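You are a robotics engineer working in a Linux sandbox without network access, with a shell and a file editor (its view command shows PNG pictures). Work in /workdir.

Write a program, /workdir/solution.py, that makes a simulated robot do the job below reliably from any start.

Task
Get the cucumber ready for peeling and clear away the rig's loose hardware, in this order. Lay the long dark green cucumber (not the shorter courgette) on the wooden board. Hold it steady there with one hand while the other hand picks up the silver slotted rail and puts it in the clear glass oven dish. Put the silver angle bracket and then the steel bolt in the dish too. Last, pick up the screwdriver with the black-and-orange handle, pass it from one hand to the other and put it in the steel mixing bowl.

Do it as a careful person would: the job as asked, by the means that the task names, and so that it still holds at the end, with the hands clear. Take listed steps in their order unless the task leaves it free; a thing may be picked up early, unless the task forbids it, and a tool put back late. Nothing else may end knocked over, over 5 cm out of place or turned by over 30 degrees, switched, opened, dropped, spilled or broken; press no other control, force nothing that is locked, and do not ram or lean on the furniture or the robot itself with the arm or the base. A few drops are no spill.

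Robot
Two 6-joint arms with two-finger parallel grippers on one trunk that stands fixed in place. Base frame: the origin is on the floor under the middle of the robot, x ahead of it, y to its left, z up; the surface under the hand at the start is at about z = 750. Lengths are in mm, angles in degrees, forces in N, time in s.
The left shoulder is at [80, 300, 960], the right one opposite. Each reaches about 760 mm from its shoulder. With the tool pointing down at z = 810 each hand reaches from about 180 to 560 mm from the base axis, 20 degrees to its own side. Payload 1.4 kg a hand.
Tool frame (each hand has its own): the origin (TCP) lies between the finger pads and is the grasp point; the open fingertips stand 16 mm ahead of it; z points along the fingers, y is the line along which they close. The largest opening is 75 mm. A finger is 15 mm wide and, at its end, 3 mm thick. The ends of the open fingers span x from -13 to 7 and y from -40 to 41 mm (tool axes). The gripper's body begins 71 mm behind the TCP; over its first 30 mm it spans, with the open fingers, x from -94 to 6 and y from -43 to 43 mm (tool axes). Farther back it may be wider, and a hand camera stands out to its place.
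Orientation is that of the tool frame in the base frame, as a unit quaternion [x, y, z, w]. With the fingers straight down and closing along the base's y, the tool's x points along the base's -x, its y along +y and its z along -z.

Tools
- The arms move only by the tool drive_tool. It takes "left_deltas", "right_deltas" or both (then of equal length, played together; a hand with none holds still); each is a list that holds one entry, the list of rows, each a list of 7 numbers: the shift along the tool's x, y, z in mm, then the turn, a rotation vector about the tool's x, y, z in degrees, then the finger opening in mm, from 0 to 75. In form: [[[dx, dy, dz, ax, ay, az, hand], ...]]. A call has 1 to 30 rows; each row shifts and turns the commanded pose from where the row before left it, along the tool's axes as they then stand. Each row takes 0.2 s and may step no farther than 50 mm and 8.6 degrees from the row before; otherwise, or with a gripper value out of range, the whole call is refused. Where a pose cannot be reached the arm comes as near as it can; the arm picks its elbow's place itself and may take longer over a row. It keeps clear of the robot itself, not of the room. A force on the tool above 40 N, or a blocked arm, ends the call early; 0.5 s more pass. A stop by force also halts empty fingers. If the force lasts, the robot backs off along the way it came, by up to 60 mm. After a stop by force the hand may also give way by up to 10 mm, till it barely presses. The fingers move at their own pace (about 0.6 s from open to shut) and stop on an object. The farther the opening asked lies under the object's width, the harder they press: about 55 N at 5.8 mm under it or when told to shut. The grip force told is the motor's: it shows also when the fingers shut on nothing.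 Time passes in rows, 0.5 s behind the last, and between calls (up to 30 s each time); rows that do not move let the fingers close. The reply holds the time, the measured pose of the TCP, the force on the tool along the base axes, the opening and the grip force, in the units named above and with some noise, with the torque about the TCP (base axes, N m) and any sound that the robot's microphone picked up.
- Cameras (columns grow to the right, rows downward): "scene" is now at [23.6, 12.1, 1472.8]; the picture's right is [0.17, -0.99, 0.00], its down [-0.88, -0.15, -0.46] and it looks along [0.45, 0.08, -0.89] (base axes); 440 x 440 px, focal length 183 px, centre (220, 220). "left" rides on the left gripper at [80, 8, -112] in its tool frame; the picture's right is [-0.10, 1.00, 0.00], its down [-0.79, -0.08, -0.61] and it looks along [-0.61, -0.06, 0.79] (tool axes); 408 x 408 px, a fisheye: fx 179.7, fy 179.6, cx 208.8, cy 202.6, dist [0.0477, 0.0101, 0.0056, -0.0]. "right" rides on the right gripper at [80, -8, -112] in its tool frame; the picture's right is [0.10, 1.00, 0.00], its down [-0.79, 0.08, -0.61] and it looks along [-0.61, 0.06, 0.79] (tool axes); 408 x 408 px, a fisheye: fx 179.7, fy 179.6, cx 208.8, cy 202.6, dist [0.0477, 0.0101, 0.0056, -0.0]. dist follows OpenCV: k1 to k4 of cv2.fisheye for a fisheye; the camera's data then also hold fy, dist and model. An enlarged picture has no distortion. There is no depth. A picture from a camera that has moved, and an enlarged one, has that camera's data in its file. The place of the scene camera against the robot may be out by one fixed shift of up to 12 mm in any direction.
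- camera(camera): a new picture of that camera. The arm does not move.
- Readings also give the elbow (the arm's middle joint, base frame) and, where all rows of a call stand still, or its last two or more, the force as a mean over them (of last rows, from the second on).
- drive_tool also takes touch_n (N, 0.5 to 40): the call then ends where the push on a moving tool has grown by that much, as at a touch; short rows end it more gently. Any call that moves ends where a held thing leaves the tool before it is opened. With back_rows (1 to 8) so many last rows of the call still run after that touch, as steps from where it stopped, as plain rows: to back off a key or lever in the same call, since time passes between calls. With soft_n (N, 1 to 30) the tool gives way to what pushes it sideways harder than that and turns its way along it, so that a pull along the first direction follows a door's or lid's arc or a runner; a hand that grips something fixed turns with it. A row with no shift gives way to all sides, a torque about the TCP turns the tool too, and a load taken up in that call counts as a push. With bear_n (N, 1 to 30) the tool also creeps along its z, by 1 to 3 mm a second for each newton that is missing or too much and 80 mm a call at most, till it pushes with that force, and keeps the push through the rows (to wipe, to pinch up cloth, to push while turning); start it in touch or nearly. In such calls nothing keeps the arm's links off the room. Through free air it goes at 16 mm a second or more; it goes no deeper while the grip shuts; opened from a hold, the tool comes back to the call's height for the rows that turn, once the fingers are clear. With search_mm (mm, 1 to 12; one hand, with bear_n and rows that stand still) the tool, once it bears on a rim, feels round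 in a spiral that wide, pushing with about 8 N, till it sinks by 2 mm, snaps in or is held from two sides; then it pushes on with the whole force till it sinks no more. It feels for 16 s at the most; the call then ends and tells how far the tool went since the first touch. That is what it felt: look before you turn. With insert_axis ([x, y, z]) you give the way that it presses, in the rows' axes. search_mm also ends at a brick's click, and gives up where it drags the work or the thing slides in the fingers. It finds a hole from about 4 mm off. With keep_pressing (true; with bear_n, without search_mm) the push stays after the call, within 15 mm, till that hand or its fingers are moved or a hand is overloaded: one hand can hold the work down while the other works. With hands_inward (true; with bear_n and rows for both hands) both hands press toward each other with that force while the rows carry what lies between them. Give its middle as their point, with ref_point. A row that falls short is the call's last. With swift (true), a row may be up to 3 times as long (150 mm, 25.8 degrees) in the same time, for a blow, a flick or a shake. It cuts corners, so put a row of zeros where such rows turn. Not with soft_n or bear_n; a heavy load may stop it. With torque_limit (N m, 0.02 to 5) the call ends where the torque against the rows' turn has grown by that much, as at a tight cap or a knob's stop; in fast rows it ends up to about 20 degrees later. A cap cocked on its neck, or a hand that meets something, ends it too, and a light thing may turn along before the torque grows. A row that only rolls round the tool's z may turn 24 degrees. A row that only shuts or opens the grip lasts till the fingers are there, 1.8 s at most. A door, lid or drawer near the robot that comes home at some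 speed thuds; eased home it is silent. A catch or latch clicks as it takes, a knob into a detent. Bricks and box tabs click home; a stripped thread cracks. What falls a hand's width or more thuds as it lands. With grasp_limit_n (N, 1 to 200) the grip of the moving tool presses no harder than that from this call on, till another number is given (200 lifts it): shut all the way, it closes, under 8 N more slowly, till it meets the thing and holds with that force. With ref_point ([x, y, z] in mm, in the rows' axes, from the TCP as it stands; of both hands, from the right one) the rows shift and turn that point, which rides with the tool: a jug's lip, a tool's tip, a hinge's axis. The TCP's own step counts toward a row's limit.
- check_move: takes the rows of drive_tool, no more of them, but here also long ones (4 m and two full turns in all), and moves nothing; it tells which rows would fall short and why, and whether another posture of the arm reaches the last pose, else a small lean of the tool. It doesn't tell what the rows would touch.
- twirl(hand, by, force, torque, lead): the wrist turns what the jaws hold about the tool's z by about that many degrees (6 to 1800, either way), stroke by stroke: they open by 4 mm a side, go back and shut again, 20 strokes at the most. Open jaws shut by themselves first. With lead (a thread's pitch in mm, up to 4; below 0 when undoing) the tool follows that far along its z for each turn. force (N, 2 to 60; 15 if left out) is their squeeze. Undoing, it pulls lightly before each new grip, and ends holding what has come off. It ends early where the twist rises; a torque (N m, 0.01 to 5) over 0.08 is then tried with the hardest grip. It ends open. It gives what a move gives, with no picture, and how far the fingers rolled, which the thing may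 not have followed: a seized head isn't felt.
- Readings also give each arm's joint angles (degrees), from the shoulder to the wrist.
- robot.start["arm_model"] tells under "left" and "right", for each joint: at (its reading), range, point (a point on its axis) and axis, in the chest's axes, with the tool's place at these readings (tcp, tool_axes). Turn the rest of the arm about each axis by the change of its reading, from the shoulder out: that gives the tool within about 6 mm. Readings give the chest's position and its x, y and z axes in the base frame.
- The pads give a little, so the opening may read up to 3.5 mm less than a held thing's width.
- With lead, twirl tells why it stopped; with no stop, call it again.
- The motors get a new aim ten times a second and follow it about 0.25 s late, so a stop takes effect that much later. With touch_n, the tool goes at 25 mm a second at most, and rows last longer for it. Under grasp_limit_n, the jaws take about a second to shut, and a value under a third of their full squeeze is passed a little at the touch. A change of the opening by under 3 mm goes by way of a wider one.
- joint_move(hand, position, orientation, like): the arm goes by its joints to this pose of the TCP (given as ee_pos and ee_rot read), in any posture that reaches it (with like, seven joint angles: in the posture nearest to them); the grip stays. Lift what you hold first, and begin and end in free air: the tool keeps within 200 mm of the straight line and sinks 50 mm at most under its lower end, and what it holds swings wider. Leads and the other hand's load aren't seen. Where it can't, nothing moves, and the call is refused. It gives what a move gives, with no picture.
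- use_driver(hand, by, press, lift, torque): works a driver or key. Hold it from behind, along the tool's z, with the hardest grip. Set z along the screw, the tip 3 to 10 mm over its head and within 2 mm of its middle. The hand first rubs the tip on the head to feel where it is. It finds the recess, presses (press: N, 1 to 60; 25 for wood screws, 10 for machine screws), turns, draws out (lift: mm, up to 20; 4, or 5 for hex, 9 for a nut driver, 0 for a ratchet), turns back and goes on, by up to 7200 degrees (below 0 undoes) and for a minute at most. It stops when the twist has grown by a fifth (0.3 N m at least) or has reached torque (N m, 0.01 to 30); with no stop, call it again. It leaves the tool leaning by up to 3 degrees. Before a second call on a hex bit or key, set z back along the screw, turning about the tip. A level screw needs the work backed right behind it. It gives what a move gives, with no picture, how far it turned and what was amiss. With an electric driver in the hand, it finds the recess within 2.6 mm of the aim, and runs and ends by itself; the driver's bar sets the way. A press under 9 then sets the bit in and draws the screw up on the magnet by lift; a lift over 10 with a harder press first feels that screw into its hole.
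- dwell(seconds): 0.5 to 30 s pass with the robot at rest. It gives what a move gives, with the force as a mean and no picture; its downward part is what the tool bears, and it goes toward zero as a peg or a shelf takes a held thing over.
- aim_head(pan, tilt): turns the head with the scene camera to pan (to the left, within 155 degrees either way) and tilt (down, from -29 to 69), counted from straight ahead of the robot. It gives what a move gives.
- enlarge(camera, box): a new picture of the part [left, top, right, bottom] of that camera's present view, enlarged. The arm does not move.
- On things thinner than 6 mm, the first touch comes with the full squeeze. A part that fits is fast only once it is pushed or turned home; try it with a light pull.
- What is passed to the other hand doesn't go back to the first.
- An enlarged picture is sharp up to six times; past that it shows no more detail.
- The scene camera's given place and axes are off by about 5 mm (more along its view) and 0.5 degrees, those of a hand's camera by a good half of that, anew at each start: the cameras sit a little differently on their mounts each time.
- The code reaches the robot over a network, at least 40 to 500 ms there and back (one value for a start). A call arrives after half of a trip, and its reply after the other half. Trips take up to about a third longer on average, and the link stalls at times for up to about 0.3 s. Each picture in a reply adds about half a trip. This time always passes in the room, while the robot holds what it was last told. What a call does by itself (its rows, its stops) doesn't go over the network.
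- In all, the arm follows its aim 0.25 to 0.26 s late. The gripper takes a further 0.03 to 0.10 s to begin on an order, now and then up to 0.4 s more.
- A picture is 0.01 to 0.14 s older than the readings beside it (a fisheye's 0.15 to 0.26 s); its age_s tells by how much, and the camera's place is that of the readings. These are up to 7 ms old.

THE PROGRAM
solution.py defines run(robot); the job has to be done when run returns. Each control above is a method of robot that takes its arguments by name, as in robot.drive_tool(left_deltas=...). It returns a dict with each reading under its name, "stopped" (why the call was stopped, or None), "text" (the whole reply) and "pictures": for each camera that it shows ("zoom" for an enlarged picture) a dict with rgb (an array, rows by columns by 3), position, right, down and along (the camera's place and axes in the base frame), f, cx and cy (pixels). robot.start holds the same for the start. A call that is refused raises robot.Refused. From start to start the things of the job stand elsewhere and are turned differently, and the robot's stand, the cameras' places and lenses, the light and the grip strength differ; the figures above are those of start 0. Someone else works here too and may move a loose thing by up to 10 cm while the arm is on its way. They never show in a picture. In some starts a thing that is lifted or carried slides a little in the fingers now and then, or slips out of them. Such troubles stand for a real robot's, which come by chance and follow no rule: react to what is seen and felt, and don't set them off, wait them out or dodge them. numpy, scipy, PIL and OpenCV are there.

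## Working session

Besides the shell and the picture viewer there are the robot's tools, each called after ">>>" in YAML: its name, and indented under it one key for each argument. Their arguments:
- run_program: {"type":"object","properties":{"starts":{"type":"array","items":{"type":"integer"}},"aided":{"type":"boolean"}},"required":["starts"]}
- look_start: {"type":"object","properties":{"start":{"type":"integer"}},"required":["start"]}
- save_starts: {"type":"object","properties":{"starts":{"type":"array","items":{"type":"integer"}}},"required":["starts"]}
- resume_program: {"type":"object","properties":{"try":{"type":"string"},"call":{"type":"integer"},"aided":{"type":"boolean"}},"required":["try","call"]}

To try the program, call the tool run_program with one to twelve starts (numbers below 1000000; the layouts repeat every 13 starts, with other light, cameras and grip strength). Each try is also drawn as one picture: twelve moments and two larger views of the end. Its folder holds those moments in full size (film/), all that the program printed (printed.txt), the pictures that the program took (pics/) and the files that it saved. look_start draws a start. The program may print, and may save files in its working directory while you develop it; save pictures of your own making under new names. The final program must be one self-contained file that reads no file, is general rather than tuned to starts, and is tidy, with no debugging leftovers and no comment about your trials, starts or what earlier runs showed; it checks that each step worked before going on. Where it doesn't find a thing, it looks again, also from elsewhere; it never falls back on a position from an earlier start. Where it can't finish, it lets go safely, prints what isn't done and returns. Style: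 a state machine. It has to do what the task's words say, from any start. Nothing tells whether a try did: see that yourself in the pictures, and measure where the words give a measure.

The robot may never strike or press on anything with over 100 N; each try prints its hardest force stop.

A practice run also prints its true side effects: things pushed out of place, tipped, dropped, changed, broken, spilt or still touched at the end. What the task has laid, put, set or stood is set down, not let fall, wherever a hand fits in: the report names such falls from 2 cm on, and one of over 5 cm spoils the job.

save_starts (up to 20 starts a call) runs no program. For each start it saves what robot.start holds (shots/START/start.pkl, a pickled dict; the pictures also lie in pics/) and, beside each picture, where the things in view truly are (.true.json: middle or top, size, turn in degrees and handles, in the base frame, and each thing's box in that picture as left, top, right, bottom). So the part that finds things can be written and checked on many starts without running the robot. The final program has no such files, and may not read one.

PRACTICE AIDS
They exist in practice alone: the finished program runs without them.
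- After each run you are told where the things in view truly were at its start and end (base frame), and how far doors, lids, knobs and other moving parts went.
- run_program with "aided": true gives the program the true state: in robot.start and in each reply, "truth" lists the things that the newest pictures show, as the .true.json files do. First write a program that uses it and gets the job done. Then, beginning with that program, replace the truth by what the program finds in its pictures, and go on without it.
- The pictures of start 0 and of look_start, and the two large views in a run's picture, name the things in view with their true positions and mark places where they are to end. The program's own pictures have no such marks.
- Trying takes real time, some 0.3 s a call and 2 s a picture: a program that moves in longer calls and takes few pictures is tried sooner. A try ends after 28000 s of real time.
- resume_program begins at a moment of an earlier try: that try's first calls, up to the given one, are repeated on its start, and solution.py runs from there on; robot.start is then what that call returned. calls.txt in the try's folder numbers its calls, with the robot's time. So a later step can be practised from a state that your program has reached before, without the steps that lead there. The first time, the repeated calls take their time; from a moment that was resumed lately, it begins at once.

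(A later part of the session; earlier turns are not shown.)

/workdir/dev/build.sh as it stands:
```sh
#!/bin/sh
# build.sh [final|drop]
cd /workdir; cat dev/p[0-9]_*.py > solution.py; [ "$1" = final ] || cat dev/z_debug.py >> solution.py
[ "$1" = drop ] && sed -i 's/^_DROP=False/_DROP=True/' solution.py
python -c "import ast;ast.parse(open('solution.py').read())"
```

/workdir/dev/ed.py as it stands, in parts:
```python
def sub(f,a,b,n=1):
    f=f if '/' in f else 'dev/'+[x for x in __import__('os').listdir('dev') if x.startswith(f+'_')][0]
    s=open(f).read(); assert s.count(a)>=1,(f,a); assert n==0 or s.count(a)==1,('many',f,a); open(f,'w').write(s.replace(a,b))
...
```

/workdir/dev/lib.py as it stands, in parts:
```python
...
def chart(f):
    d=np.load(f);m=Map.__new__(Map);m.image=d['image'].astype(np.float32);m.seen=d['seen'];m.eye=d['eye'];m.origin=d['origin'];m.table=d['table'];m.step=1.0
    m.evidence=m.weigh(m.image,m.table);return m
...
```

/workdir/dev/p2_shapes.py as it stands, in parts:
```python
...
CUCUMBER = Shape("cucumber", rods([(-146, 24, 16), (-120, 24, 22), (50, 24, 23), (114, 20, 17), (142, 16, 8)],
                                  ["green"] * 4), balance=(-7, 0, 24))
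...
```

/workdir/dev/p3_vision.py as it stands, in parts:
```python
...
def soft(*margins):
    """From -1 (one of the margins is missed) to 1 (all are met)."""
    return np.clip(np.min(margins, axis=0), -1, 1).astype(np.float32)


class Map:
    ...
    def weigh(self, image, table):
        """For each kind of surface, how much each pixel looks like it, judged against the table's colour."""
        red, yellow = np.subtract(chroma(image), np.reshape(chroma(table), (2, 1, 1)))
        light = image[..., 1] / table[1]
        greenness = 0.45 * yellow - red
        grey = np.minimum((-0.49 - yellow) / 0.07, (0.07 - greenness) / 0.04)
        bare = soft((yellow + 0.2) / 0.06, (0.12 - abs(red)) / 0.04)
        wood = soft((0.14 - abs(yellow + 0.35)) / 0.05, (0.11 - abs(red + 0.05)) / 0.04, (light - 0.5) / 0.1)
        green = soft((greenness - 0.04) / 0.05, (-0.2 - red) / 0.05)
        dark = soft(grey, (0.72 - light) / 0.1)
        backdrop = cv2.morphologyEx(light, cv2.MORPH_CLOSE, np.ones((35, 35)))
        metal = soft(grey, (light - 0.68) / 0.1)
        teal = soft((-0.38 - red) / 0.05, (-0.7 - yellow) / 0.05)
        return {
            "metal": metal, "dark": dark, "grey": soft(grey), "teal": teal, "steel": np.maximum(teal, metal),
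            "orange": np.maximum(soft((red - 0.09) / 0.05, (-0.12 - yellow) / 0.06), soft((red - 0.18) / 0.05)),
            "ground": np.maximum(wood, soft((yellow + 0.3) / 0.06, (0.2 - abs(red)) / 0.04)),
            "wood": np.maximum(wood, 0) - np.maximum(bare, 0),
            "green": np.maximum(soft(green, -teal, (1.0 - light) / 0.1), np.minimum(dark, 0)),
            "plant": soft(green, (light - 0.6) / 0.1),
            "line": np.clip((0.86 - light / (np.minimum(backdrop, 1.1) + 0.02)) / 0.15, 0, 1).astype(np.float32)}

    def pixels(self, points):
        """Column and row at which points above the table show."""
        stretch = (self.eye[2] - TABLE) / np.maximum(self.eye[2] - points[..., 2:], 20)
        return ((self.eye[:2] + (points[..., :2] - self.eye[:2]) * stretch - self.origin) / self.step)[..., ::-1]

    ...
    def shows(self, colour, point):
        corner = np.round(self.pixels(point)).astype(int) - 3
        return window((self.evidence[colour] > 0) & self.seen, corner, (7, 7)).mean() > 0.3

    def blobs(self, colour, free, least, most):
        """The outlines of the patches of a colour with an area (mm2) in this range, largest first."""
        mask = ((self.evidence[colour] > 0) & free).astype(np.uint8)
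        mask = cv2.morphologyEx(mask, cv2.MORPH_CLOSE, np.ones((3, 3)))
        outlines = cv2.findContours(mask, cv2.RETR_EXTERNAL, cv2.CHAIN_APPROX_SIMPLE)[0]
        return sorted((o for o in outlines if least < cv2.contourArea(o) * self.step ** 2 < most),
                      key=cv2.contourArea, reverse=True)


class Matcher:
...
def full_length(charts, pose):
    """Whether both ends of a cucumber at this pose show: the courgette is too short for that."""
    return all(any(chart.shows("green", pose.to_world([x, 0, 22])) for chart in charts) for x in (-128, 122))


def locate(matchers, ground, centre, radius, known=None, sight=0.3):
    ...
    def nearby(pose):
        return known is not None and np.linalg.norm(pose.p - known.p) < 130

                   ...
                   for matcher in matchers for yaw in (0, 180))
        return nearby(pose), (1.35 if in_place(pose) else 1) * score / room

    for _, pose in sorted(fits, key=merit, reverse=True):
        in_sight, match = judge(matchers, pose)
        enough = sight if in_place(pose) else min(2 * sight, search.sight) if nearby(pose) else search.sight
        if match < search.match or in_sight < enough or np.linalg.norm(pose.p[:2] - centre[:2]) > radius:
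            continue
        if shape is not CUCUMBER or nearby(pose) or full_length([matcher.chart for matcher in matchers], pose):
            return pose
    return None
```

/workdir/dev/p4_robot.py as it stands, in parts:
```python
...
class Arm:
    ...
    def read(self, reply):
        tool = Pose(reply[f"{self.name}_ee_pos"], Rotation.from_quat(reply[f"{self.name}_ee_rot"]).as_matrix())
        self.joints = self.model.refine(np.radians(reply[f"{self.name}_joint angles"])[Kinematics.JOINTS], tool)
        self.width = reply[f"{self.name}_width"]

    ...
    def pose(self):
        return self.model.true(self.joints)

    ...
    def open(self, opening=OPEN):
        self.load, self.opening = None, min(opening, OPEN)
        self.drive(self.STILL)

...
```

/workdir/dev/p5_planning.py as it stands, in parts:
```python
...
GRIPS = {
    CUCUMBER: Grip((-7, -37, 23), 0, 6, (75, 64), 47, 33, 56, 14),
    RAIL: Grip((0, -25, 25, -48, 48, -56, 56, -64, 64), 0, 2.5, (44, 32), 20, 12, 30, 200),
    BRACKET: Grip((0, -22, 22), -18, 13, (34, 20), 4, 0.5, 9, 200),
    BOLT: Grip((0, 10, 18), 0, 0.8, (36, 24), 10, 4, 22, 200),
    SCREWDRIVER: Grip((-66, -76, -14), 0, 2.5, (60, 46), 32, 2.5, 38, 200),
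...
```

View /workdir/view/a.png

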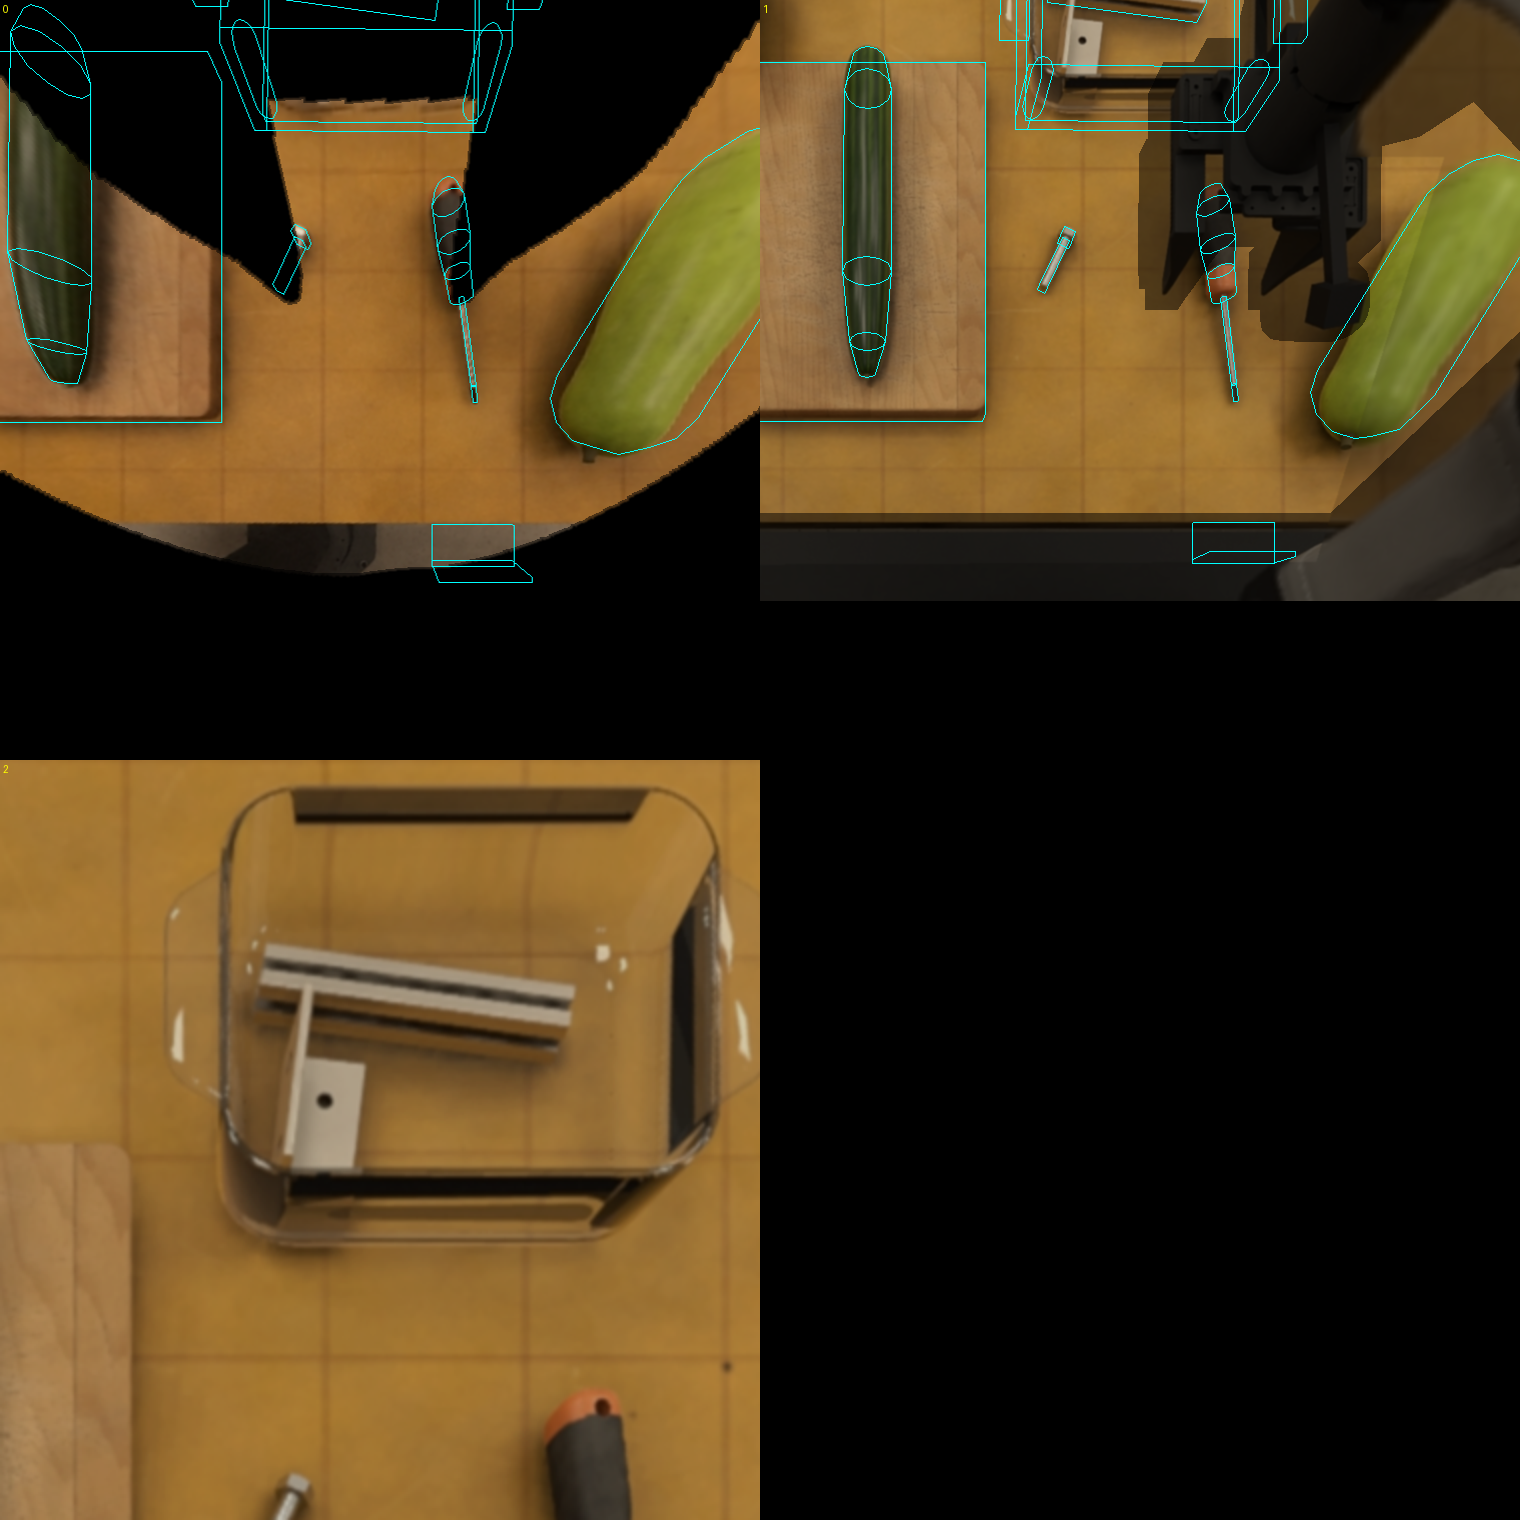

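```bash
cd /workdir; cat dev/A.py; for r in runs/01[012]_start*; do echo -n "$(basename $r): "; grep -oE "held err \[[^]]*\] yaw [-0-9]+ tilt [0-9/]+" $r/log.txt | sed 's/held err //; s/\.//g; s/  */ /g; s/\[ /[/; s/ yaw / y/; s/ tilt / t/' | tr '\n' ';'; echo; done
```

```text
import sys,re,glob
for d in sorted(glob.glob(f'runs/{sys.argv[1]}*'),key=lambda d:int(d.split('start')[1])):
    out=[];cur='';held=[]
    for l in open(d+'/log.txt'):
        n=l.split()[0][1:] if l.startswith('[') else '';t=re.sub(r'\s+',' ',l.split(']',1)[-1]).strip().replace('. ',' ').replace('.]',']').replace('[ ','[')
        if t.startswith('=='): cur=t.split()[2][:4]
        if 'TRUTH moved' in t or 'TROUBLE' in t or 'STOP' in t or 'TEXT' in t or not n: out.append(f'{n}:{t[:110]}')
        m=re.search(r'(held|descend True.*|slide \[.*?\]) err \[(.*?)\] yaw (\S+) tilt (\d+)/(\d+)',t)
        if m:
            e=[abs(float(x)) for x in m[2].split()];k=m[1].split()[0]
            if max(e[1:])>5 or e[0]>(12 if cur in('cucu','rail') and k=='descend' else 7) or abs(float(m[3]))>7 or k=='slide' and max(abs(float(x)) for x in m[1][7:-1].split())>3: out.append(f'{n}:{cur} {m[1] if k=="slide" else k} [{m[2]}] yaw{m[3]} tilt{m[4]}/{m[5]}')
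        if re.search(r'feel .* left (?!0\.0)',t): out.append(f'{n}:{cur} {t[:50]}')
        if re.search(r'notice (rail|bracket|bolt|screwdriver|cucumber|dish|bowl|board) NONE',t): out.append(f'{n}:{t[7:11]}NONE')
    print(d[5:],' | '.join(out)[:int(sys.argv[2]) if len(sys.argv)>2 else 900])
010_start1: [-6 1 4] y0 t6/3;[2 -0 2] y-1 t19/19;[0 1 -0] y-1 t17/17;[1 1 -0] y0 t25/27;[-0 -1 -1] y-0 t59/60;[3 -7 5] y2 t144/52;
010_start2: [16 1 5] y-180 t9/2;[-1 -0 3] y0 t26/26;[-0 -0 -0] y-0 t17/18;[9 0 -2] y-179 t18/18;[2 -1 0] y-1 t79/79;[7 6 3] y8 t74/57;
010_start3: [1 0 -0] y0 t1/1;[3 0 -1] y0 t35/36;[-0 1 -0] y0 t27/27;[0 -0 -1] y1 t15/14;[0 -1 -2] y-2 t55/59;[4 -13 7] y2 t138/52;
010_start4: [16 -0 14] y-178 t21/3;[-1 1 1] y-5 t37/37;[2 1 1] y0 t28/28;[-1 2 2] y2 t6/9;[0 0 -0] y-0 t61/60;[9 2 10] y-3 t144/45;[9 3 10] y-3 t144/46;
010_start5: [-7 -0 -0] y1 t7/2;[-0 -1 1] y-0 t18/18;[-1 -1 2] y-1 t17/17;[-1 1 -0] y0 t9/9;[-1 0 -0] y-0 t9/9;[1 1 -0] y1 t17/17;[-4 -0 2] y-0 t80/79;[5 4 7] y-0 t128/45;
010_start6: [-2 1 1] y1 t0/1;[4 0 4] y0 t10/8;[-2 1 -1] y-1 t1/1;[0 1 -1] y1 t26/26;[1 -3 -2] y-1 t58/60;[1 -5 9] y1 t131/44;
011_start10: [1 1 -1] y0 t1/1;[2 -2 -2] y0 t26/26;[-0 -0 1] y0 t26/27;[-1 1 -2] y2 t10/9;[-1 -1 -2] y-0 t80/80;[6 7 8] y8 t87/38;
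011_start11: [-6 -1 2] y1 t0/1;[0 1 0] y-1 t18/18;[1 0 1] y-1 t1/0;[1 -1 -1] y1 t1/0;[-2 -5 -3] y-0 t59/60;[7 -4 16] y-1 t131/39;
011_start12: [4 2 1] y0 t1/1;[-2 1 -3] y0 t1/2;[1 0 1] y0 t9/9;
011_start7: [4 -1 -0] y-0 t2/2;[0 7 1] y-1 t21/22;[-5 3 0] y1 t18/19;
011_start8: [-7 0 0] y-0 t4/2;[-0 0 0] y0 t17/17;[-1 2 -0] y-0 t18/18;[0 0 -1] y1 t24/26;[1 -0 -1] y2 t80/80;[2 -4 9] y3 t157/52;
011_start9: [18 1 8] y-180 t13/1;[1 -0 0] y-5 t36/36;[1 3 2] y0 t26/26;[1 1 4] y1 t1/1;[0 0 -1] y-0 t58/58;[-6 4 10] y-9 t75/57;
012_start12: [4 2 1] y-0 t2/1;[-2 2 -4] y0 t1/2;[0 0 1] y0 t9/9;[2 1 -0] y1 t25/27;[1 -2 -5] y-1 t60/60;[-0 -5 8] y3 t146/52;
012_start13: [-2 -0 0] y0 t0/1;[1 -1 -0] y4 t28/28;[-1 1 -0] y0 t0/0;[1 1 -0] y0 t25/26;[-6 1 -3] y0 t67/60;[3 7 7] y0 t143/48;
012_start14: [-3 1 -0] y0 t2/1;[1 1 -1] y-0 t18/18;[1 1 0] y-0 t17/17;[-6 -1 0] y-179 t39/38;[-0 0 -2] y0 t59/60;[-0 -9 8] y0 t146/52;
012_start15: [4 -1 5] y-0 t9/2;[-1 0 5] y1 t27/27;[-0 1 0] y1 t26/26;[-2 0 -0] y1 t38/36;[0 5 -1] y0 t75/60;[0 5 12] y-3 t155/48;
012_start16: [1 0 -0] y0 t1/1;[2 0 -1] y-5 t36/36;[-1 2 1] y0 t35/35;[4 0 0] y1 t24/23;[-1 -1 -0] y0 t58/58;[-0 -13 6] y3 t144/52;
012_start17: [5 3 4] y0 t1/2;[-2 -0 1] y-5 t36/36;[2 1 -0] y-0 t19/18;[1 1 -1] y1 t9/9;[-1 -0 4] y-5 t90/79;[7 -2 8] y-4 t150/46;
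012_start18: [-3 -2 3] y1 t15/1;[0 -0 1] y1 t18/18;[-1 -0 0] y-0 t9/9;[1 0 0] y0 t39/39;[1 1 -1] y1 t22/23;[0 0 0] y1 t39/38;[1 1 0] y1 t41/47;[-1 -1 -0] y-0 t82/80;[2 5 10] y3 t130/46;
012_start19: [-1 0 0] y0 t0/1;[1 0 0] y-0 t8/8;[-1 2 -1] y-0 t0/0;[1 1 0] y1 t7/9;[1 -1 -0] y-0 t59/59;[1 -5 7] y1 t140/45;
012_start20: [-1 0 2] y-0 t6/1;[0 -2 3] y-1 t17/18;[1 1 0] y-0 t18/18;[3 1 -0] y1 t26/25;[1 0 -1] y0 t60/60;[-1 -5 9] y0 t139/45;
012_start7: [3 -0 0] y-0 t2/2;[-1 0 0] y1 t16/17;[-2 0 1] y0 t17/18;[2 8 5] y0 t31/31;[1 0 2] y1 t23/23;[-0 2 -0] y2 t29/30;[1 -0 -2] y0 t60/60;[-1 -4 13] y1 t138/45;
```

```bash
cd /workdir; cat dev/ed.py; cat > /tmp/e.py <<'E'
exec(open('dev/ed.py').read())
sub('p3','''            "metal": metal, "dark": dark, "grey": soft(grey), "teal": teal, "steel": np.maximum(teal, metal),
''','''            "bare": bare, "metal": metal, "dark": dark, "grey": soft(grey), "teal": teal,
            "steel": np.maximum(teal, metal),
''')
sub('p3','''    def blobs(self, colour, free, least, most):''','''    def over_table(self, place):
        """Whether a place lies within the bounds of the bare table that shows."""
        bare = cv2.erode(((self.evidence["bare"] > 0) & self.seen).astype(np.uint8), np.ones((5, 5)))
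        left, top, width, height = cv2.boundingRect(bare)
        column, row = self.pixels(place)
        return left < column < left + width and top < row < top + height

    def blobs(self, colour, free, least, most):''')
sub('p3','''        if shape is not CUCUMBER or nearby(pose) or full_length([matcher.chart for matcher in matchers], pose):
            return pose
''','''        if nearby(pose) or shape not in GRIPS:
            return pose
        charts = [matcher.chart for matcher in matchers]
        if any(chart.over_table(pose.p) for chart in charts) and (shape is not CUCUMBER or full_length(charts, pose)):
            return pose
''')
E
python /tmp/e.py; cat dev/R.py; OMP_NUM_THREADS=1 python dev/R.py bracket '013_start22' 400 | tail -20
```

```text
def sub(f,a,b,n=1):
    f=f if '/' in f else 'dev/'+[x for x in __import__('os').listdir('dev') if x.startswith(f+'_')][0]
    s=open(f).read(); assert s.count(a)>=1,(f,a); assert n==0 or s.count(a)==1,('many',f,a); open(f,'w').write(s.replace(a,b))
def cut(f,a,b,new):
    f=f if '/' in f else 'dev/'+[x for x in __import__('os').listdir('dev') if x.startswith(f+'_')][0]
    s=open(f).read(); i=s.index(a); j=s.index(b,i+1) if b else len(s); open(f,'w').write(s[:i]+new+s[j:])
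# R.py shape runglob [max n] : replay the logged notices of a shape with the present code
import sys
from lib import *
from multiprocessing import Pool
cv2.setNumThreads(1)
name=sys.argv[1];sh=SH[name];top=int(sys.argv[3]) if len(sys.argv)>3 else 330
def one(run):
    out=[];run=run[5:]
    for r in stream(f'runs/{run}/notices.pkl'):
        if r['shape']!=name or r['n']>top: continue
        room=room_of(r);ch=charts_of(run,r);ok=room.notice(sh,ch,*r['a'],**r['k'])
        ms=[Matcher(c,sh,room.obstacles(sh)) for c in ch]
        if ok: t=room.things[sh];out.append(f"{r['n']}:{perr(r,t)} m{judge(ms,t.pose)[1]*100:.0f}")
        else:
            P=true_pose(r,name);v,m=judge(ms,P) if P else (0,0)
            if v>.5: out.append(f"{r['n']}:MISS v{v*100:.0f} m{m*100:.0f}")
    return run[4:]+' '+' | '.join(out)
with Pool(2) as p:
    for l in p.imap(one,sorted(glob.glob('runs/'+sys.argv[2]))): print(l[:260])
start22 20:0,-0,0 m97 | 63:0,-0,0 m97 | 122:-2,1,0 m97 | 147:-0,0,0 m97 | 151:-1,0,2 m93 | 188:0,1,0 m91 | 223:MISS v52 m96 | 233:MISS v52 m95 | 241:MISS v52 m96 | 251:MISS v52 m95 | 259:MISS v52 m96 | 269:MISS v52 m95 | 277:MISS v52 m96 | 287:MISS v52 m96 | 2
```

```bash
cd /workdir; dev/build.sh; grep -c "_DROP=False" solution.py; OMP_NUM_THREADS=1 python dev/fake.py 0 3 0 | tail -4
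```

```text
1
3 of 3
```

>>> run_program:
  starts: [27,28,29,30,31,32,33,34,35,36,37,38]
  aided: true

```text
start 27: the program ran to its end; ended at 450 s after 262 calls; force stops 0; side effects: none; picture: runs/014_start27/film.png
truly, at the start (base frame, mm): cucumber middle [264.0, 309.0, 774.0], turned 98.0 degrees; board top [420.0, 20.0, 772.0], turned 180.0 degrees; slotted rail middle [353.0, -141.0, 760.0], turned 86.0 degrees; oven dish middle [630.0, -250.0, 780.0], turned 90.0 degrees; angle bracket middle [307.0, -214.0, 770.0], turned -3.0 degrees; bolt middle [497.0, -152.0, 759.0], turned 4.0 degrees; cross screwdriver middle [326.0, -327.0, 765.0], turned -171.0 degrees; steel mixing bowl middle [660.0, 200.0, 800.0], turned 90.0 degrees; bottle gourd middle [332.0, -502.0, 794.0], turned 151.0 degrees; wooden board middle [420.0, 20.0, 761.0], turned 180.0 degrees; produce tray middle [690.0, 435.0, 759.0], turned -179.0 degrees; courgette middle [700.0, 395.0, 776.0], turned 178.0 degrees; sizing gauge middle [300.0, 630.0, 868.0], turned 90.0 degrees; aubergine middle [690.0, 475.0, 794.0], turned -177.0 degrees; gauge plunger middle [300.0, 630.0, 1057.0], slid to -0.0 (shut 0.0, open 123.0)
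truly, at the end (base frame, mm): cucumber middle [417.0, 19.0, 796.0], turned 0.0 degrees; board top [420.0, 20.0, 772.0], turned 180.0 degrees; slotted rail middle [630.0, -257.0, 766.0], turned 0.0 degrees; oven dish middle [630.0, -250.0, 780.0], turned 90.0 degrees; angle bracket middle [579.0, -251.0, 776.0], turned 0.0 degrees; cross screwdriver middle [688.0, 253.0, 820.0], turned 94.0 degrees; steel mixing bowl middle [660.0, 200.0, 800.0], turned 90.0 degrees; bottle gourd middle [332.0, -502.0, 794.0], turned 151.0 degrees; gauge plunger middle [300.0, 630.0, 1057.0], slid to -0.0 (shut 0.0, open 123.0); sizing gauge middle [300.0, 630.0, 868.0], turned 90.0 degrees; wooden board middle [420.0, 20.0, 761.0], turned 180.0 degrees; produce tray middle [690.0, 435.0, 759.0], turned -179.0 degrees; courgette middle [700.0, 395.0, 776.0], turned 178.0 degrees
truly, parts that move: gauge plunger slides from 0 (shut) to 123 (open) mm: -0 at the start, -0 to -0 on the way, -0 at the end
The job is done.

start 28: the program ran to its end; ended at 432 s after 265 calls; force stops 0; side effects: none; picture: runs/014_start28/film.png
truly, at the start (base frame, mm): cucumber middle [274.0, 394.0, 774.0], turned 123.0 degrees; board top [470.0, 70.0, 772.0], turned 180.0 degrees; slotted rail middle [481.0, -172.0, 760.0], turned 90.0 degrees; oven dish middle [679.0, -318.0, 780.0], turned -96.0 degrees; angle bracket middle [430.0, -107.0, 770.0], turned -45.0 degrees; bolt middle [532.0, -105.0, 759.0], turned 134.0 degrees; cross screwdriver middle [381.0, -275.0, 765.0], turned -5.0 degrees; steel mixing bowl middle [710.0, 250.0, 800.0], turned 90.0 degrees; bottle gourd middle [382.0, -452.0, 794.0], turned 151.0 degrees; wooden board middle [470.0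, 70.0, 761.0], turned 180.0 degrees; sizing gauge middle [350.0, 680.0, 868.0], turned 90.0 degrees; courgette middle [750.0, 445.0, 776.0], turned 178.0 degrees; produce tray middle [740.0, 485.0, 759.0], turned -179.0 degrees; gauge plunger middle [350.0, 680.0, 1057.0], slid to -0.0 (shut 0.0, open 123.0); aubergine middle [740.0, 525.0, 794.0], turned -177.0 degrees
truly, at the end (base frame, mm): cucumber middle [471.0, 67.0, 796.0], turned 180.0 degrees; board top [470.0, 70.0, 772.0], turned 180.0 degrees; slotted rail middle [694.0, -320.0, 766.0], turned 153.0 degrees; oven dish middle [679.0, -318.0, 780.0], turned -96.0 degrees; angle bracket middle [651.0, -301.0, 776.0], turned -36.0 degrees; cross screwdriver middle [715.0, 286.0, 813.0], turned 80.0 degrees; steel mixing bowl middle [710.0, 250.0, 800.0], turned 90.0 degrees; bottle gourd middle [382.0, -452.0, 794.0], turned 151.0 degrees; gauge power key middle [388.0, 658.0, 938.0], slid to -0.0 (shut 0.0, open 2.0); wooden board middle [470.0, 70.0, 761.0], turned 180.0 degrees; gauge plunger middle [350.0, 680.0, 1057.0], slid to -0.0 (shut 0.0, open 123.0); sizing gauge middle [350.0, 680.0, 868.0], turned 90.0 degrees; gauge clear key middle [388.0, 702.0, 938.0], slid to -0.0 (shut 0.0, open 2.0)
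truly, parts that move: gauge plunger slides from 0 (shut) to 123 (open) mm: -0 at the start, -0 to -0 on the way, -0 at the end; gauge power key slides from 0 (shut) to 2 (open) mm: -0 at the start, -0 to -0 on the way, -0 at the end; gauge clear key slides from 0 (shut) to 2 (open) mm: -0 at the start, -0 to -0 on the way, -0 at the end
The job is done.

start 29: the program ran to its end; ended at 416 s after 289 calls; force stops 0; side effects: none; picture: runs/014_start29/film.png
truly, at the start (base frame, mm): cucumber middle [361.0, 343.0, 774.0], turned -34.0 degrees; board top [379.0, 68.0, 772.0], turned -13.0 degrees; slotted rail middle [481.0, -222.0, 760.0], turned 90.0 degrees; oven dish middle [706.0, -195.0, 780.0], turned 92.0 degrees; angle bracket middle [523.0, -269.0, 770.0], turned 85.0 degrees; bolt middle [422.0, -170.0, 759.0], turned -51.0 degrees; cross screwdriver middle [340.0, -312.0, 765.0], turned 163.0 degrees; steel mixing bowl middle [710.0, 200.0, 800.0], turned 90.0 degrees; bottle gourd middle [382.0, -502.0, 794.0], turned 151.0 degrees; wooden board middle [379.0, 68.0, 761.0], turned -13.0 degrees; sizing gauge middle [350.0, 630.0, 868.0], turned 90.0 degrees; gauge plunger middle [350.0, 630.0, 1057.0], slid to -0.0 (shut 0.0, open 123.0); produce tray middle [740.0, 435.0, 759.0], turned -179.0 degrees; courgette middle [750.0, 395.0, 776.0], turned 178.0 degrees; aubergine middle [740.0, 475.0, 794.0], turned -177.0 degrees
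truly, at the end (base frame, mm): cucumber middle [374.0, 68.0, 796.0], turned -13.0 degrees; board top [379.0, 68.0, 772.0], turned -13.0 degrees; slotted rail middle [728.0, -194.0, 766.0], turned -179.0 degrees; oven dish middle [706.0, -195.0, 780.0], turned 92.0 degrees; angle bracket middle [688.0, -195.0, 776.0], turned -2.0 degrees; cross screwdriver middle [727.0, 249.0, 818.0], turned 99.0 degrees; steel mixing bowl middle [710.0, 200.0, 800.0], turned 90.0 degrees; bottle gourd middle [382.0, -502.0, 794.0], turned 151.0 degrees; wooden board middle [379.0, 68.0, 761.0], turned -13.0 degrees; gauge plunger middle [350.0, 630.0, 1057.0], slid to -0.0 (shut 0.0, open 123.0); sizing gauge middle [350.0, 630.0, 868.0], turned 90.0 degrees
truly, parts that move: gauge plunger slides from 0 (shut) to 123 (open) mm: -0 at the start, -0 to -0 on the way, -0 at the end
The job is done.

start 30: the program ran to its end; ended at 386 s after 254 calls; force stops 0; side effects: none; picture: runs/014_start30/film.png
truly, at the start (base frame, mm): cucumber middle [264.0, 308.0, 774.0], turned 96.0 degrees; board top [470.0, -30.0, 772.0], turned 180.0 degrees; slotted rail middle [481.0, -272.0, 760.0], turned 90.0 degrees; oven dish middle [680.0, -300.0, 780.0], turned 90.0 degrees; angle bracket middle [480.0, -303.0, 770.0], turned 90.0 degrees; bolt middle [375.0, -209.0, 759.0], turned -132.0 degrees; cross screwdriver middle [371.0, -365.0, 765.0], turned -5.0 degrees; steel mixing bowl middle [710.0, 150.0, 800.0], turned 90.0 degrees; bottle gourd middle [382.0, -552.0, 794.0], turned 151.0 degrees; sizing gauge middle [350.0, 580.0, 868.0], turned 90.0 degrees; wooden board middle [470.0, -30.0, 761.0], turned 180.0 degrees; gauge plunger middle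 [350.0, 580.0, 1057.0], slid to -0.0 (shut 0.0, open 123.0); produce tray middle [740.0, 385.0, 759.0], turned -179.0 degrees; courgette middle [750.0, 345.0, 776.0], turned 178.0 degrees; aubergine middle [740.0, 425.0, 794.0], turned -177.0 degrees
truly, at the end (base frame, mm): cucumber middle [472.0, -31.0, 796.0], turned -180.0 degrees; board top [470.0, -30.0, 772.0], turned 180.0 degrees; slotted rail middle [712.0, -288.0, 766.0], turned 172.0 degrees; oven dish middle [680.0, -300.0, 780.0], turned 90.0 degrees; angle bracket middle [650.0, -347.0, 776.0], turned 28.0 degrees; cross screwdriver middle [714.0, 111.0, 812.0], turned -76.0 degrees; steel mixing bowl middle [710.0, 150.0, 800.0], turned 90.0 degrees; bottle gourd middle [382.0, -552.0, 794.0], turned 151.0 degrees; gauge plunger middle [350.0, 580.0, 1057.0], slid to -0.0 (shut 0.0, open 123.0); sizing gauge middle [350.0, 580.0, 868.0], turned 90.0 degrees; wooden board middle [470.0, -30.0, 761.0], turned 180.0 degrees
truly, parts that move: gauge plunger slides from 0 (shut) to 123 (open) mm: -0 at the start, -0 to -0 on the way, -0 at the end
The job is done.

start 31: the program ran to its end; ended at 491 s after 292 calls; force stops 0; side effects: none; picture: runs/014_start31/film.png
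truly, at the start (base frame, mm): cucumber middle [338.0, 263.0, 774.0], turned 41.0 degrees; board top [470.0, -30.0, 772.0], turned 180.0 degrees; slotted rail middle [481.0, -272.0, 760.0], turned 90.0 degrees; oven dish middle [664.0, -361.0, 780.0], turned 88.0 degrees; angle bracket middle [500.0, -321.0, 770.0], turned 82.0 degrees; bolt middle [422.0, -216.0, 759.0], turned -15.0 degrees; cross screwdriver middle [450.0, -380.0, 765.0], turned -180.0 degrees; steel mixing bowl middle [710.0, 150.0, 800.0], turned 90.0 degrees; bottle gourd middle [382.0, -552.0, 794.0], turned 151.0 degrees; sizing gauge middle [350.0, 580.0, 868.0], turned 90.0 degrees; wooden board middle [470.0, -30.0, 761.0], turned 180.0 degrees; produce tray middle [740.0, 385.0, 759.0], turned -179.0 degrees; courgette middle [750.0, 345.0, 776.0], turned 178.0 degrees; aubergine middle [740.0, 425.0, 794.0], turned -177.0 degrees
truly, at the end (base frame, mm): cucumber middle [463.0, -28.0, 796.0], turned -1.0 degrees; board top [470.0, -30.0, 772.0], turned 180.0 degrees; slotted rail middle [670.0, -362.0, 766.0], turned 179.0 degrees; oven dish middle [664.0, -361.0, 780.0], turned 88.0 degrees; angle bracket middle [626.0, -310.0, 776.0], turned -4.0 degrees; cross screwdriver middle [712.0, 109.0, 814.0], turned -74.0 degrees; steel mixing bowl middle [710.0, 150.0, 800.0], turned 90.0 degrees; bottle gourd middle [382.0, -552.0, 794.0], turned 151.0 degrees; gauge plunger middle [350.0, 580.0, 1057.0], slid to -0.0 (shut 0.0, open 123.0); sizing gauge middle [350.0, 580.0, 868.0], turned 90.0 degrees; wooden board middle [470.0, -30.0, 761.0], turned 180.0 degrees
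truly, parts that move: gauge plunger slides from 0 (shut) to 123 (open) mm: -0 at the start, -0 to -0 on the way, -0 at the end
The job is done.

start 32: the program ran to its end; ended at 368 s after 260 calls; force stops 0; side effects: none; picture: runs/014_start32/film.png
truly, at the start (base frame, mm): cucumber middle [302.0, 461.0, 774.0], turned -2.0 degrees; board top [307.0, 70.0, 772.0], turned 104.0 degrees; slotted rail middle [431.0, -172.0, 760.0], turned 90.0 degrees; oven dish middle [637.0, -224.0, 780.0], turned 81.0 degrees; angle bracket middle [430.0, -203.0, 770.0], turned 90.0 degrees; bolt middle [306.0, -169.0, 759.0], turned -154.0 degrees; cross screwdriver middle [406.0, -280.0, 765.0], turned 168.0 degrees; steel mixing bowl middle [660.0, 250.0, 800.0], turned 90.0 degrees; bottle gourd middle [332.0, -452.0, 794.0], turned 151.0 degrees; wooden board middle [307.0, 70.0, 761.0], turned 104.0 degrees; courgette middle [700.0, 445.0, 776.0], turned 178.0 degrees; produce tray middle [690.0, 485.0, 759.0], turned -179.0 degrees; aubergine middle [690.0, 525.0, 794.0], turned -177.0 degrees; sizing gauge middle [300.0, 680.0, 868.0], turned 90.0 degrees; gauge plunger middle [300.0, 680.0, 1057.0], slid to -0.0 (shut 0.0, open 123.0)
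truly, at the end (base frame, mm): cucumber middle [306.0, 72.0, 796.0], turned -76.0 degrees; board top [307.0, 70.0, 772.0], turned 104.0 degrees; slotted rail middle [658.0, -219.0, 766.0], turned 150.0 degrees; oven dish middle [637.0, -224.0, 780.0], turned 81.0 degrees; angle bracket middle [622.0, -186.0, 776.0], turned 140.0 degrees; cross screwdriver middle [668.0, 295.0, 814.0], turned 106.0 degrees; steel mixing bowl middle [659.0, 250.0, 800.0], turned 89.0 degrees; bottle gourd middle [332.0, -452.0, 794.0], turned 151.0 degrees; wooden board middle [307.0, 70.0, 761.0], turned 104.0 degrees; sizing gauge middle [300.0, 680.0, 868.0], turned 90.0 degrees
truly, parts that move: gauge plunger slides from 0 (shut) to 123 (open) mm: -0 at the start, -0 to -0 on the way, -0 at the end
The job is done.

start 33: the program ran to its end; ended at 371 s after 270 calls; force stops 0; side effects: none; picture: runs/014_start33/film.png
truly, at the start (base frame, mm): cucumber middle [298.0, 344.0, 774.0], turned 125.0 degrees; board top [324.0, 35.0, 772.0], turned -174.0 degrees; slotted rail middle [431.0, -222.0, 760.0], turned 90.0 degrees; oven dish middle [653.0, -283.0, 780.0], turned -87.0 degrees; angle bracket middle [430.0, -253.0, 770.0], turned 90.0 degrees; bolt middle [415.0, -150.0, 759.0], turned 6.0 degrees; cross screwdriver middle [400.0, -330.0, 765.0], turned -180.0 degrees; steel mixing bowl middle [660.0, 200.0, 800.0], turned 90.0 degrees; bottle gourd middle [332.0, -502.0, 794.0], turned 151.0 degrees; wooden board middle [324.0, 35.0, 761.0], turned -174.0 degrees; courgette middle [700.0, 395.0, 776.0], turned 178.0 degrees; produce tray middle [690.0, 435.0, 759.0], turned -179.0 degrees; sizing gauge middle [300.0, 630.0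, 868.0], turned 90.0 degrees; aubergine middle [690.0, 475.0, 794.0], turned -177.0 degrees; gauge plunger middle [300.0, 630.0, 1057.0], slid to -0.0 (shut 0.0, open 123.0)
truly, at the end (base frame, mm): cucumber middle [335.0, 34.0, 796.0], turned -174.0 degrees; board top [324.0, 35.0, 772.0], turned -174.0 degrees; slotted rail middle [674.0, -276.0, 766.0], turned -18.0 degrees; oven dish middle [653.0, -283.0, 780.0], turned -87.0 degrees; angle bracket middle [642.0, -247.0, 776.0], turned 152.0 degrees; cross screwdriver middle [662.0, 241.0, 813.0], turned 107.0 degrees; steel mixing bowl middle [660.0, 200.0, 800.0], turned 90.0 degrees; bottle gourd middle [332.0, -502.0, 794.0], turned 151.0 degrees; gauge plunger middle [300.0, 630.0, 1057.0], slid to -0.0 (shut 0.0, open 123.0); sizing gauge middle [300.0, 630.0, 868.0], turned 90.0 degrees; wooden board middle [324.0, 35.0, 761.0], turned -174.0 degrees
truly, parts that move: gauge plunger slides from 0 (shut) to 123 (open) mm: -0 at the start, -0 to -0 on the way, -0 at the end
The job is done.

start 34: the program ran to its end; ended at 450 s after 271 calls; force stops 0; side effects: none; picture: runs/014_start34/film.png
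truly, at the start (base frame, mm): cucumber middle [263.0, 300.0, 774.0], turned -62.0 degrees; board top [344.0, -35.0, 772.0], turned -179.0 degrees; slotted rail middle [431.0, -272.0, 760.0], turned 90.0 degrees; oven dish middle [642.0, -325.0, 780.0], turned -84.0 degrees; angle bracket middle [416.0, -328.0, 770.0], turned 87.0 degrees; bolt middle [309.0, -200.0, 759.0], turned -154.0 degrees; cross screwdriver middle [339.0, -393.0, 765.0], turned 7.0 degrees; steel mixing bowl middle [660.0, 150.0, 800.0], turned 90.0 degrees; bottle gourd middle [332.0, -552.0, 794.0], turned 151.0 degrees; wooden board middle [344.0, -35.0, 761.0], turned -179.0 degrees; sizing gauge middle [300.0, 580.0, 868.0], turned 90.0 degrees; produce tray middle [690.0, 385.0, 759.0], turned -179.0 degrees; gauge plunger middle [300.0, 580.0, 1057.0], slid to -0.0 (shut 0.0, open 123.0); courgette middle [700.0, 345.0, 776.0], turned 178.0 degrees; aubergine middle [690.0, 425.0, 794.0], turned -177.0 degrees
truly, at the end (base frame, mm): cucumber middle [340.0, -39.0, 796.0], turned 0.0 degrees; board top [344.0, -35.0, 772.0], turned -179.0 degrees; slotted rail middle [640.0, -335.0, 766.0], turned -176.0 degrees; oven dish middle [642.0, -325.0, 780.0], turned -84.0 degrees; angle bracket middle [591.0, -327.0, 776.0], turned 5.0 degrees; cross screwdriver middle [689.0, 187.0, 813.0], turned 75.0 degrees; steel mixing bowl middle [660.0, 150.0, 800.0], turned 90.0 degrees; bottle gourd middle [332.0, -552.0, 794.0], turned 151.0 degrees; gauge plunger middle [300.0, 580.0, 1057.0], slid to -0.0 (shut 0.0, open 123.0); sizing gauge middle [300.0, 580.0, 868.0], turned 90.0 degrees; wooden board middle [344.0, -35.0, 761.0], turned -179.0 degrees; produce tray middle [690.0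, 385.0, 759.0], turned -179.0 degrees
truly, parts that move: gauge plunger slides from 0 (shut) to 123 (open) mm: -0 at the start, -0 to -0 on the way, -0 at the end
The job is done.

start 35: the program ran to its end; ended at 406 s after 286 calls; force stops 0; side effects: none; picture: runs/014_start35/film.png
truly, at the start (base frame, mm): cucumber middle [370.0, 312.0, 774.0], turned 130.0 degrees; board top [470.0, 20.0, 772.0], turned 180.0 degrees; slotted rail middle [481.0, -222.0, 760.0], turned 90.0 degrees; oven dish middle [680.0, -250.0, 780.0], turned 90.0 degrees; angle bracket middle [480.0, -253.0, 770.0], turned 90.0 degrees; bolt middle [455.0, -171.0, 759.0], turned 154.0 degrees; cross screwdriver middle [416.0, -335.0, 765.0], turned -171.0 degrees; steel mixing bowl middle [710.0, 200.0, 800.0], turned 90.0 degrees; bottle gourd middle [382.0, -502.0, 794.0], turned 151.0 degrees; wooden board middle [470.0, 20.0, 761.0], turned 180.0 degrees; sizing gauge middle [350.0, 630.0, 868.0], turned 90.0 degrees; gauge plunger middle [350.0, 630.0, 1057.0], slid to -0.0 (shut 0.0, open 123.0); produce tray middle [740.0, 435.0, 759.0], turned -179.0 degrees; courgette middle [750.0, 395.0, 776.0], turned 178.0 degrees; aubergine middle [740.0, 475.0, 794.0], turned -177.0 degrees
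truly, at the end (base frame, mm): cucumber middle [474.0, 14.0, 796.0], turned 180.0 degrees; board top [470.0, 20.0, 772.0], turned 180.0 degrees; slotted rail middle [712.0, -239.0, 766.0], turned 175.0 degrees; oven dish middle [680.0, -250.0, 780.0], turned 90.0 degrees; angle bracket middle [652.0, -296.0, 776.0], turned -2.0 degrees; cross screwdriver middle [718.0, 162.0, 811.0], turned -88.0 degrees; steel mixing bowl middle [710.0, 200.0, 800.0], turned 90.0 degrees; bottle gourd middle [382.0, -502.0, 794.0], turned 151.0 degrees; gauge plunger middle [350.0, 630.0, 1057.0], slid to -0.0 (shut 0.0, open 123.0); sizing gauge middle [350.0, 630.0, 868.0], turned 90.0 degrees; wooden board middle [470.0, 20.0, 761.0], turned 180.0 degrees
truly, parts that move: gauge plunger slides from 0 (shut) to 123 (open) mm: -0 at the start, -0 to -0 on the way, -0 at the end
The job is done.

start 36: the program ran to its end; ended at 394 s after 258 calls; force stops 0; side effects: none; picture: runs/014_start36/film.png
truly, at the start (base frame, mm): cucumber middle [331.0, 386.0, 774.0], turned 126.0 degrees; board top [361.0, 86.0, 772.0], turned 4.0 degrees; slotted rail middle [431.0, -172.0, 760.0], turned 90.0 degrees; oven dish middle [658.0, -120.0, 780.0], turned 97.0 degrees; angle bracket middle [430.0, -203.0, 770.0], turned 90.0 degrees; bolt middle [461.0, -103.0, 759.0], turned 158.0 degrees; cross screwdriver middle [433.0, -269.0, 765.0], turned 8.0 degrees; steel mixing bowl middle [660.0, 250.0, 800.0], turned 90.0 degrees; bottle gourd middle [332.0, -452.0, 794.0], turned 151.0 degrees; wooden board middle [361.0, 86.0, 761.0], turned 4.0 degrees; courgette middle [700.0, 445.0, 776.0], turned 178.0 degrees; produce tray middle [690.0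, 485.0, 759.0], turned -179.0 degrees; aubergine middle [690.0, 525.0, 794.0], turned -177.0 degrees; sizing gauge middle [300.0, 680.0, 868.0], turned 90.0 degrees; gauge plunger middle [300.0, 680.0, 1057.0], slid to -0.0 (shut 0.0, open 123.0)
truly, at the end (base frame, mm): cucumber middle [362.0, 85.0, 796.0], turned -177.0 degrees; board top [361.0, 86.0, 772.0], turned 4.0 degrees; slotted rail middle [687.0, -120.0, 766.0], turned -174.0 degrees; oven dish middle [658.0, -120.0, 780.0], turned 97.0 degrees; angle bracket middle [626.0, -85.0, 776.0], turned 98.0 degrees; cross screwdriver middle [673.0, 287.0, 814.0], turned 74.0 degrees; steel mixing bowl middle [659.0, 250.0, 800.0], turned 89.0 degrees; bottle gourd middle [332.0, -452.0, 794.0], turned 151.0 degrees; wooden board middle [361.0, 86.0, 761.0], turned 4.0 degrees; gauge clear key middle [338.0, 702.0, 938.0], slid to -0.0 (shut 0.0, open 2.0); sizing gauge middle [300.0, 680.0, 868.0], turned 90.0 degrees
truly, parts that move: gauge plunger slides from 0 (shut) to 123 (open) mm: -0 at the start, -0 to -0 on the way, -0 at the end; gauge clear key slides from 0 (shut) to 2 (open) mm: -0 at the start, -0 to -0 on the way, -0 at the end
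The job is done.

start 37: the program ran to its end; ended at 416 s after 279 calls; force stops 0; side effects: none; picture: runs/014_start37/film.png
truly, at the start (base frame, mm): cucumber middle [346.0, 302.0, 774.0], turned 97.0 degrees; board top [420.0, -30.0, 772.0], turned 180.0 degrees; slotted rail middle [431.0, -272.0, 760.0], turned 90.0 degrees; oven dish middle [630.0, -300.0, 780.0], turned 90.0 degrees; angle bracket middle [430.0, -303.0, 770.0], turned 90.0 degrees; bolt middle [381.0, -190.0, 759.0], turned -23.0 degrees; cross screwdriver middle [423.0, -368.0, 765.0], turned -179.0 degrees; steel mixing bowl middle [660.0, 150.0, 800.0], turned 90.0 degrees; bottle gourd middle [332.0, -552.0, 794.0], turned 151.0 degrees; wooden board middle [420.0, -30.0, 761.0], turned 180.0 degrees; sizing gauge middle [300.0, 580.0, 868.0], turned 90.0 degrees; produce tray middle [690.0, 385.0, 759.0], turned -179.0 degrees; courgette middle [700.0, 345.0, 776.0], turned 178.0 degrees; gauge plunger middle [300.0, 580.0, 1057.0], slid to -0.0 (shut 0.0, open 123.0); aubergine middle [690.0, 425.0, 794.0], turned -177.0 degrees
truly, at the end (base frame, mm): cucumber middle [418.0, -28.0, 796.0], turned 0.0 degrees; board top [420.0, -30.0, 772.0], turned -180.0 degrees; slotted rail middle [660.0, -297.0, 766.0], turned 160.0 degrees; oven dish middle [630.0, -300.0, 780.0], turned 90.0 degrees; angle bracket middle [612.0, -258.0, 776.0], turned 121.0 degrees; cross screwdriver middle [662.0, 187.0, 812.0], turned 81.0 degrees; steel mixing bowl middle [660.0, 150.0, 800.0], turned 90.0 degrees; bottle gourd middle [332.0, -552.0, 794.0], turned 151.0 degrees; gauge plunger middle [300.0, 580.0, 1057.0], slid to -0.0 (shut 0.0, open 123.0);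 gauge clear key middle [338.0, 602.0, 938.0], slid to -0.0 (shut 0.0, open 2.0); sizing gauge middle [300.0, 580.0, 868.0], turned 90.0 degrees; wooden board middle [420.0, -30.0, 761.0], turned -180.0 degrees
truly, parts that move: gauge plunger slides from 0 (shut) to 123 (open) mm: -0 at the start, -0 to -0 on the way, -0 at the end; gauge clear key slides from 0 (shut) to 2 (open) mm: -0 at the start, -0 to -0 on the way, -0 at the end
The job is done.

start 38: the program ran to its end; ended at 490 s after 274 calls; force stops 0; side effects: none; picture: runs/014_start38/film.png
truly, at the start (base frame, mm): cucumber middle [401.0, 317.0, 774.0], turned -102.0 degrees; board top [420.0, 20.0, 772.0], turned 180.0 degrees; slotted rail middle [431.0, -222.0, 760.0], turned 90.0 degrees; oven dish middle [630.0, -250.0, 780.0], turned 90.0 degrees; angle bracket middle [430.0, -253.0, 770.0], turned 90.0 degrees; bolt middle [297.0, -162.0, 759.0], turned 70.0 degrees; cross screwdriver middle [400.0, -330.0, 765.0], turned -180.0 degrees; steel mixing bowl middle [660.0, 200.0, 800.0], turned 90.0 degrees; bottle gourd middle [332.0, -502.0, 794.0], turned 151.0 degrees; wooden board middle [420.0, 20.0, 761.0], turned 180.0 degrees; courgette middle [700.0, 395.0, 776.0], turned 178.0 degrees; produce tray middle [690.0, 435.0, 759.0], turned -179.0 degrees; sizing gauge middle [300.0, 630.0, 868.0], turned 90.0 degrees; aubergine middle [690.0, 475.0, 794.0], turned -177.0 degrees
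truly, at the end (base frame, mm): cucumber middle [424.0, 17.0, 796.0], turned 179.0 degrees; board top [420.0, 20.0, 772.0], turned 180.0 degrees; slotted rail middle [627.0, -232.0, 766.0], turned 172.0 degrees; oven dish middle [630.0, -250.0, 780.0], turned 90.0 degrees; angle bracket middle [580.0, -248.0, 776.0], turned -1.0 degrees; bolt middle [667.0, -311.0, 765.0], turned -63.0 degrees; cross screwdriver middle [678.0, 247.0, 817.0], turned 96.0 degrees; steel mixing bowl middle [659.0, 200.0, 800.0], turned 89.0 degrees; bottle gourd middle [332.0, -502.0, 794.0], turned 151.0 degrees; gauge plunger middle [300.0, 630.0, 1057.0], slid to -0.0 (shut 0.0, open 123.0); sizing gauge middle [300.0, 630.0, 868.0], turned 90.0 degrees; wooden board middle [420.0, 20.0, 761.0], turned 180.0 degrees
truly, parts that move: gauge plunger slides from 0 (shut) to 123 (open) mm: -0 at the start, -0 to -0 on the way, -0 at the end; gauge power key slides from 0 (shut) to 2 (open) mm: -0 at the start, -0 to -0 on the way, -0 at the end
The job is done.
```

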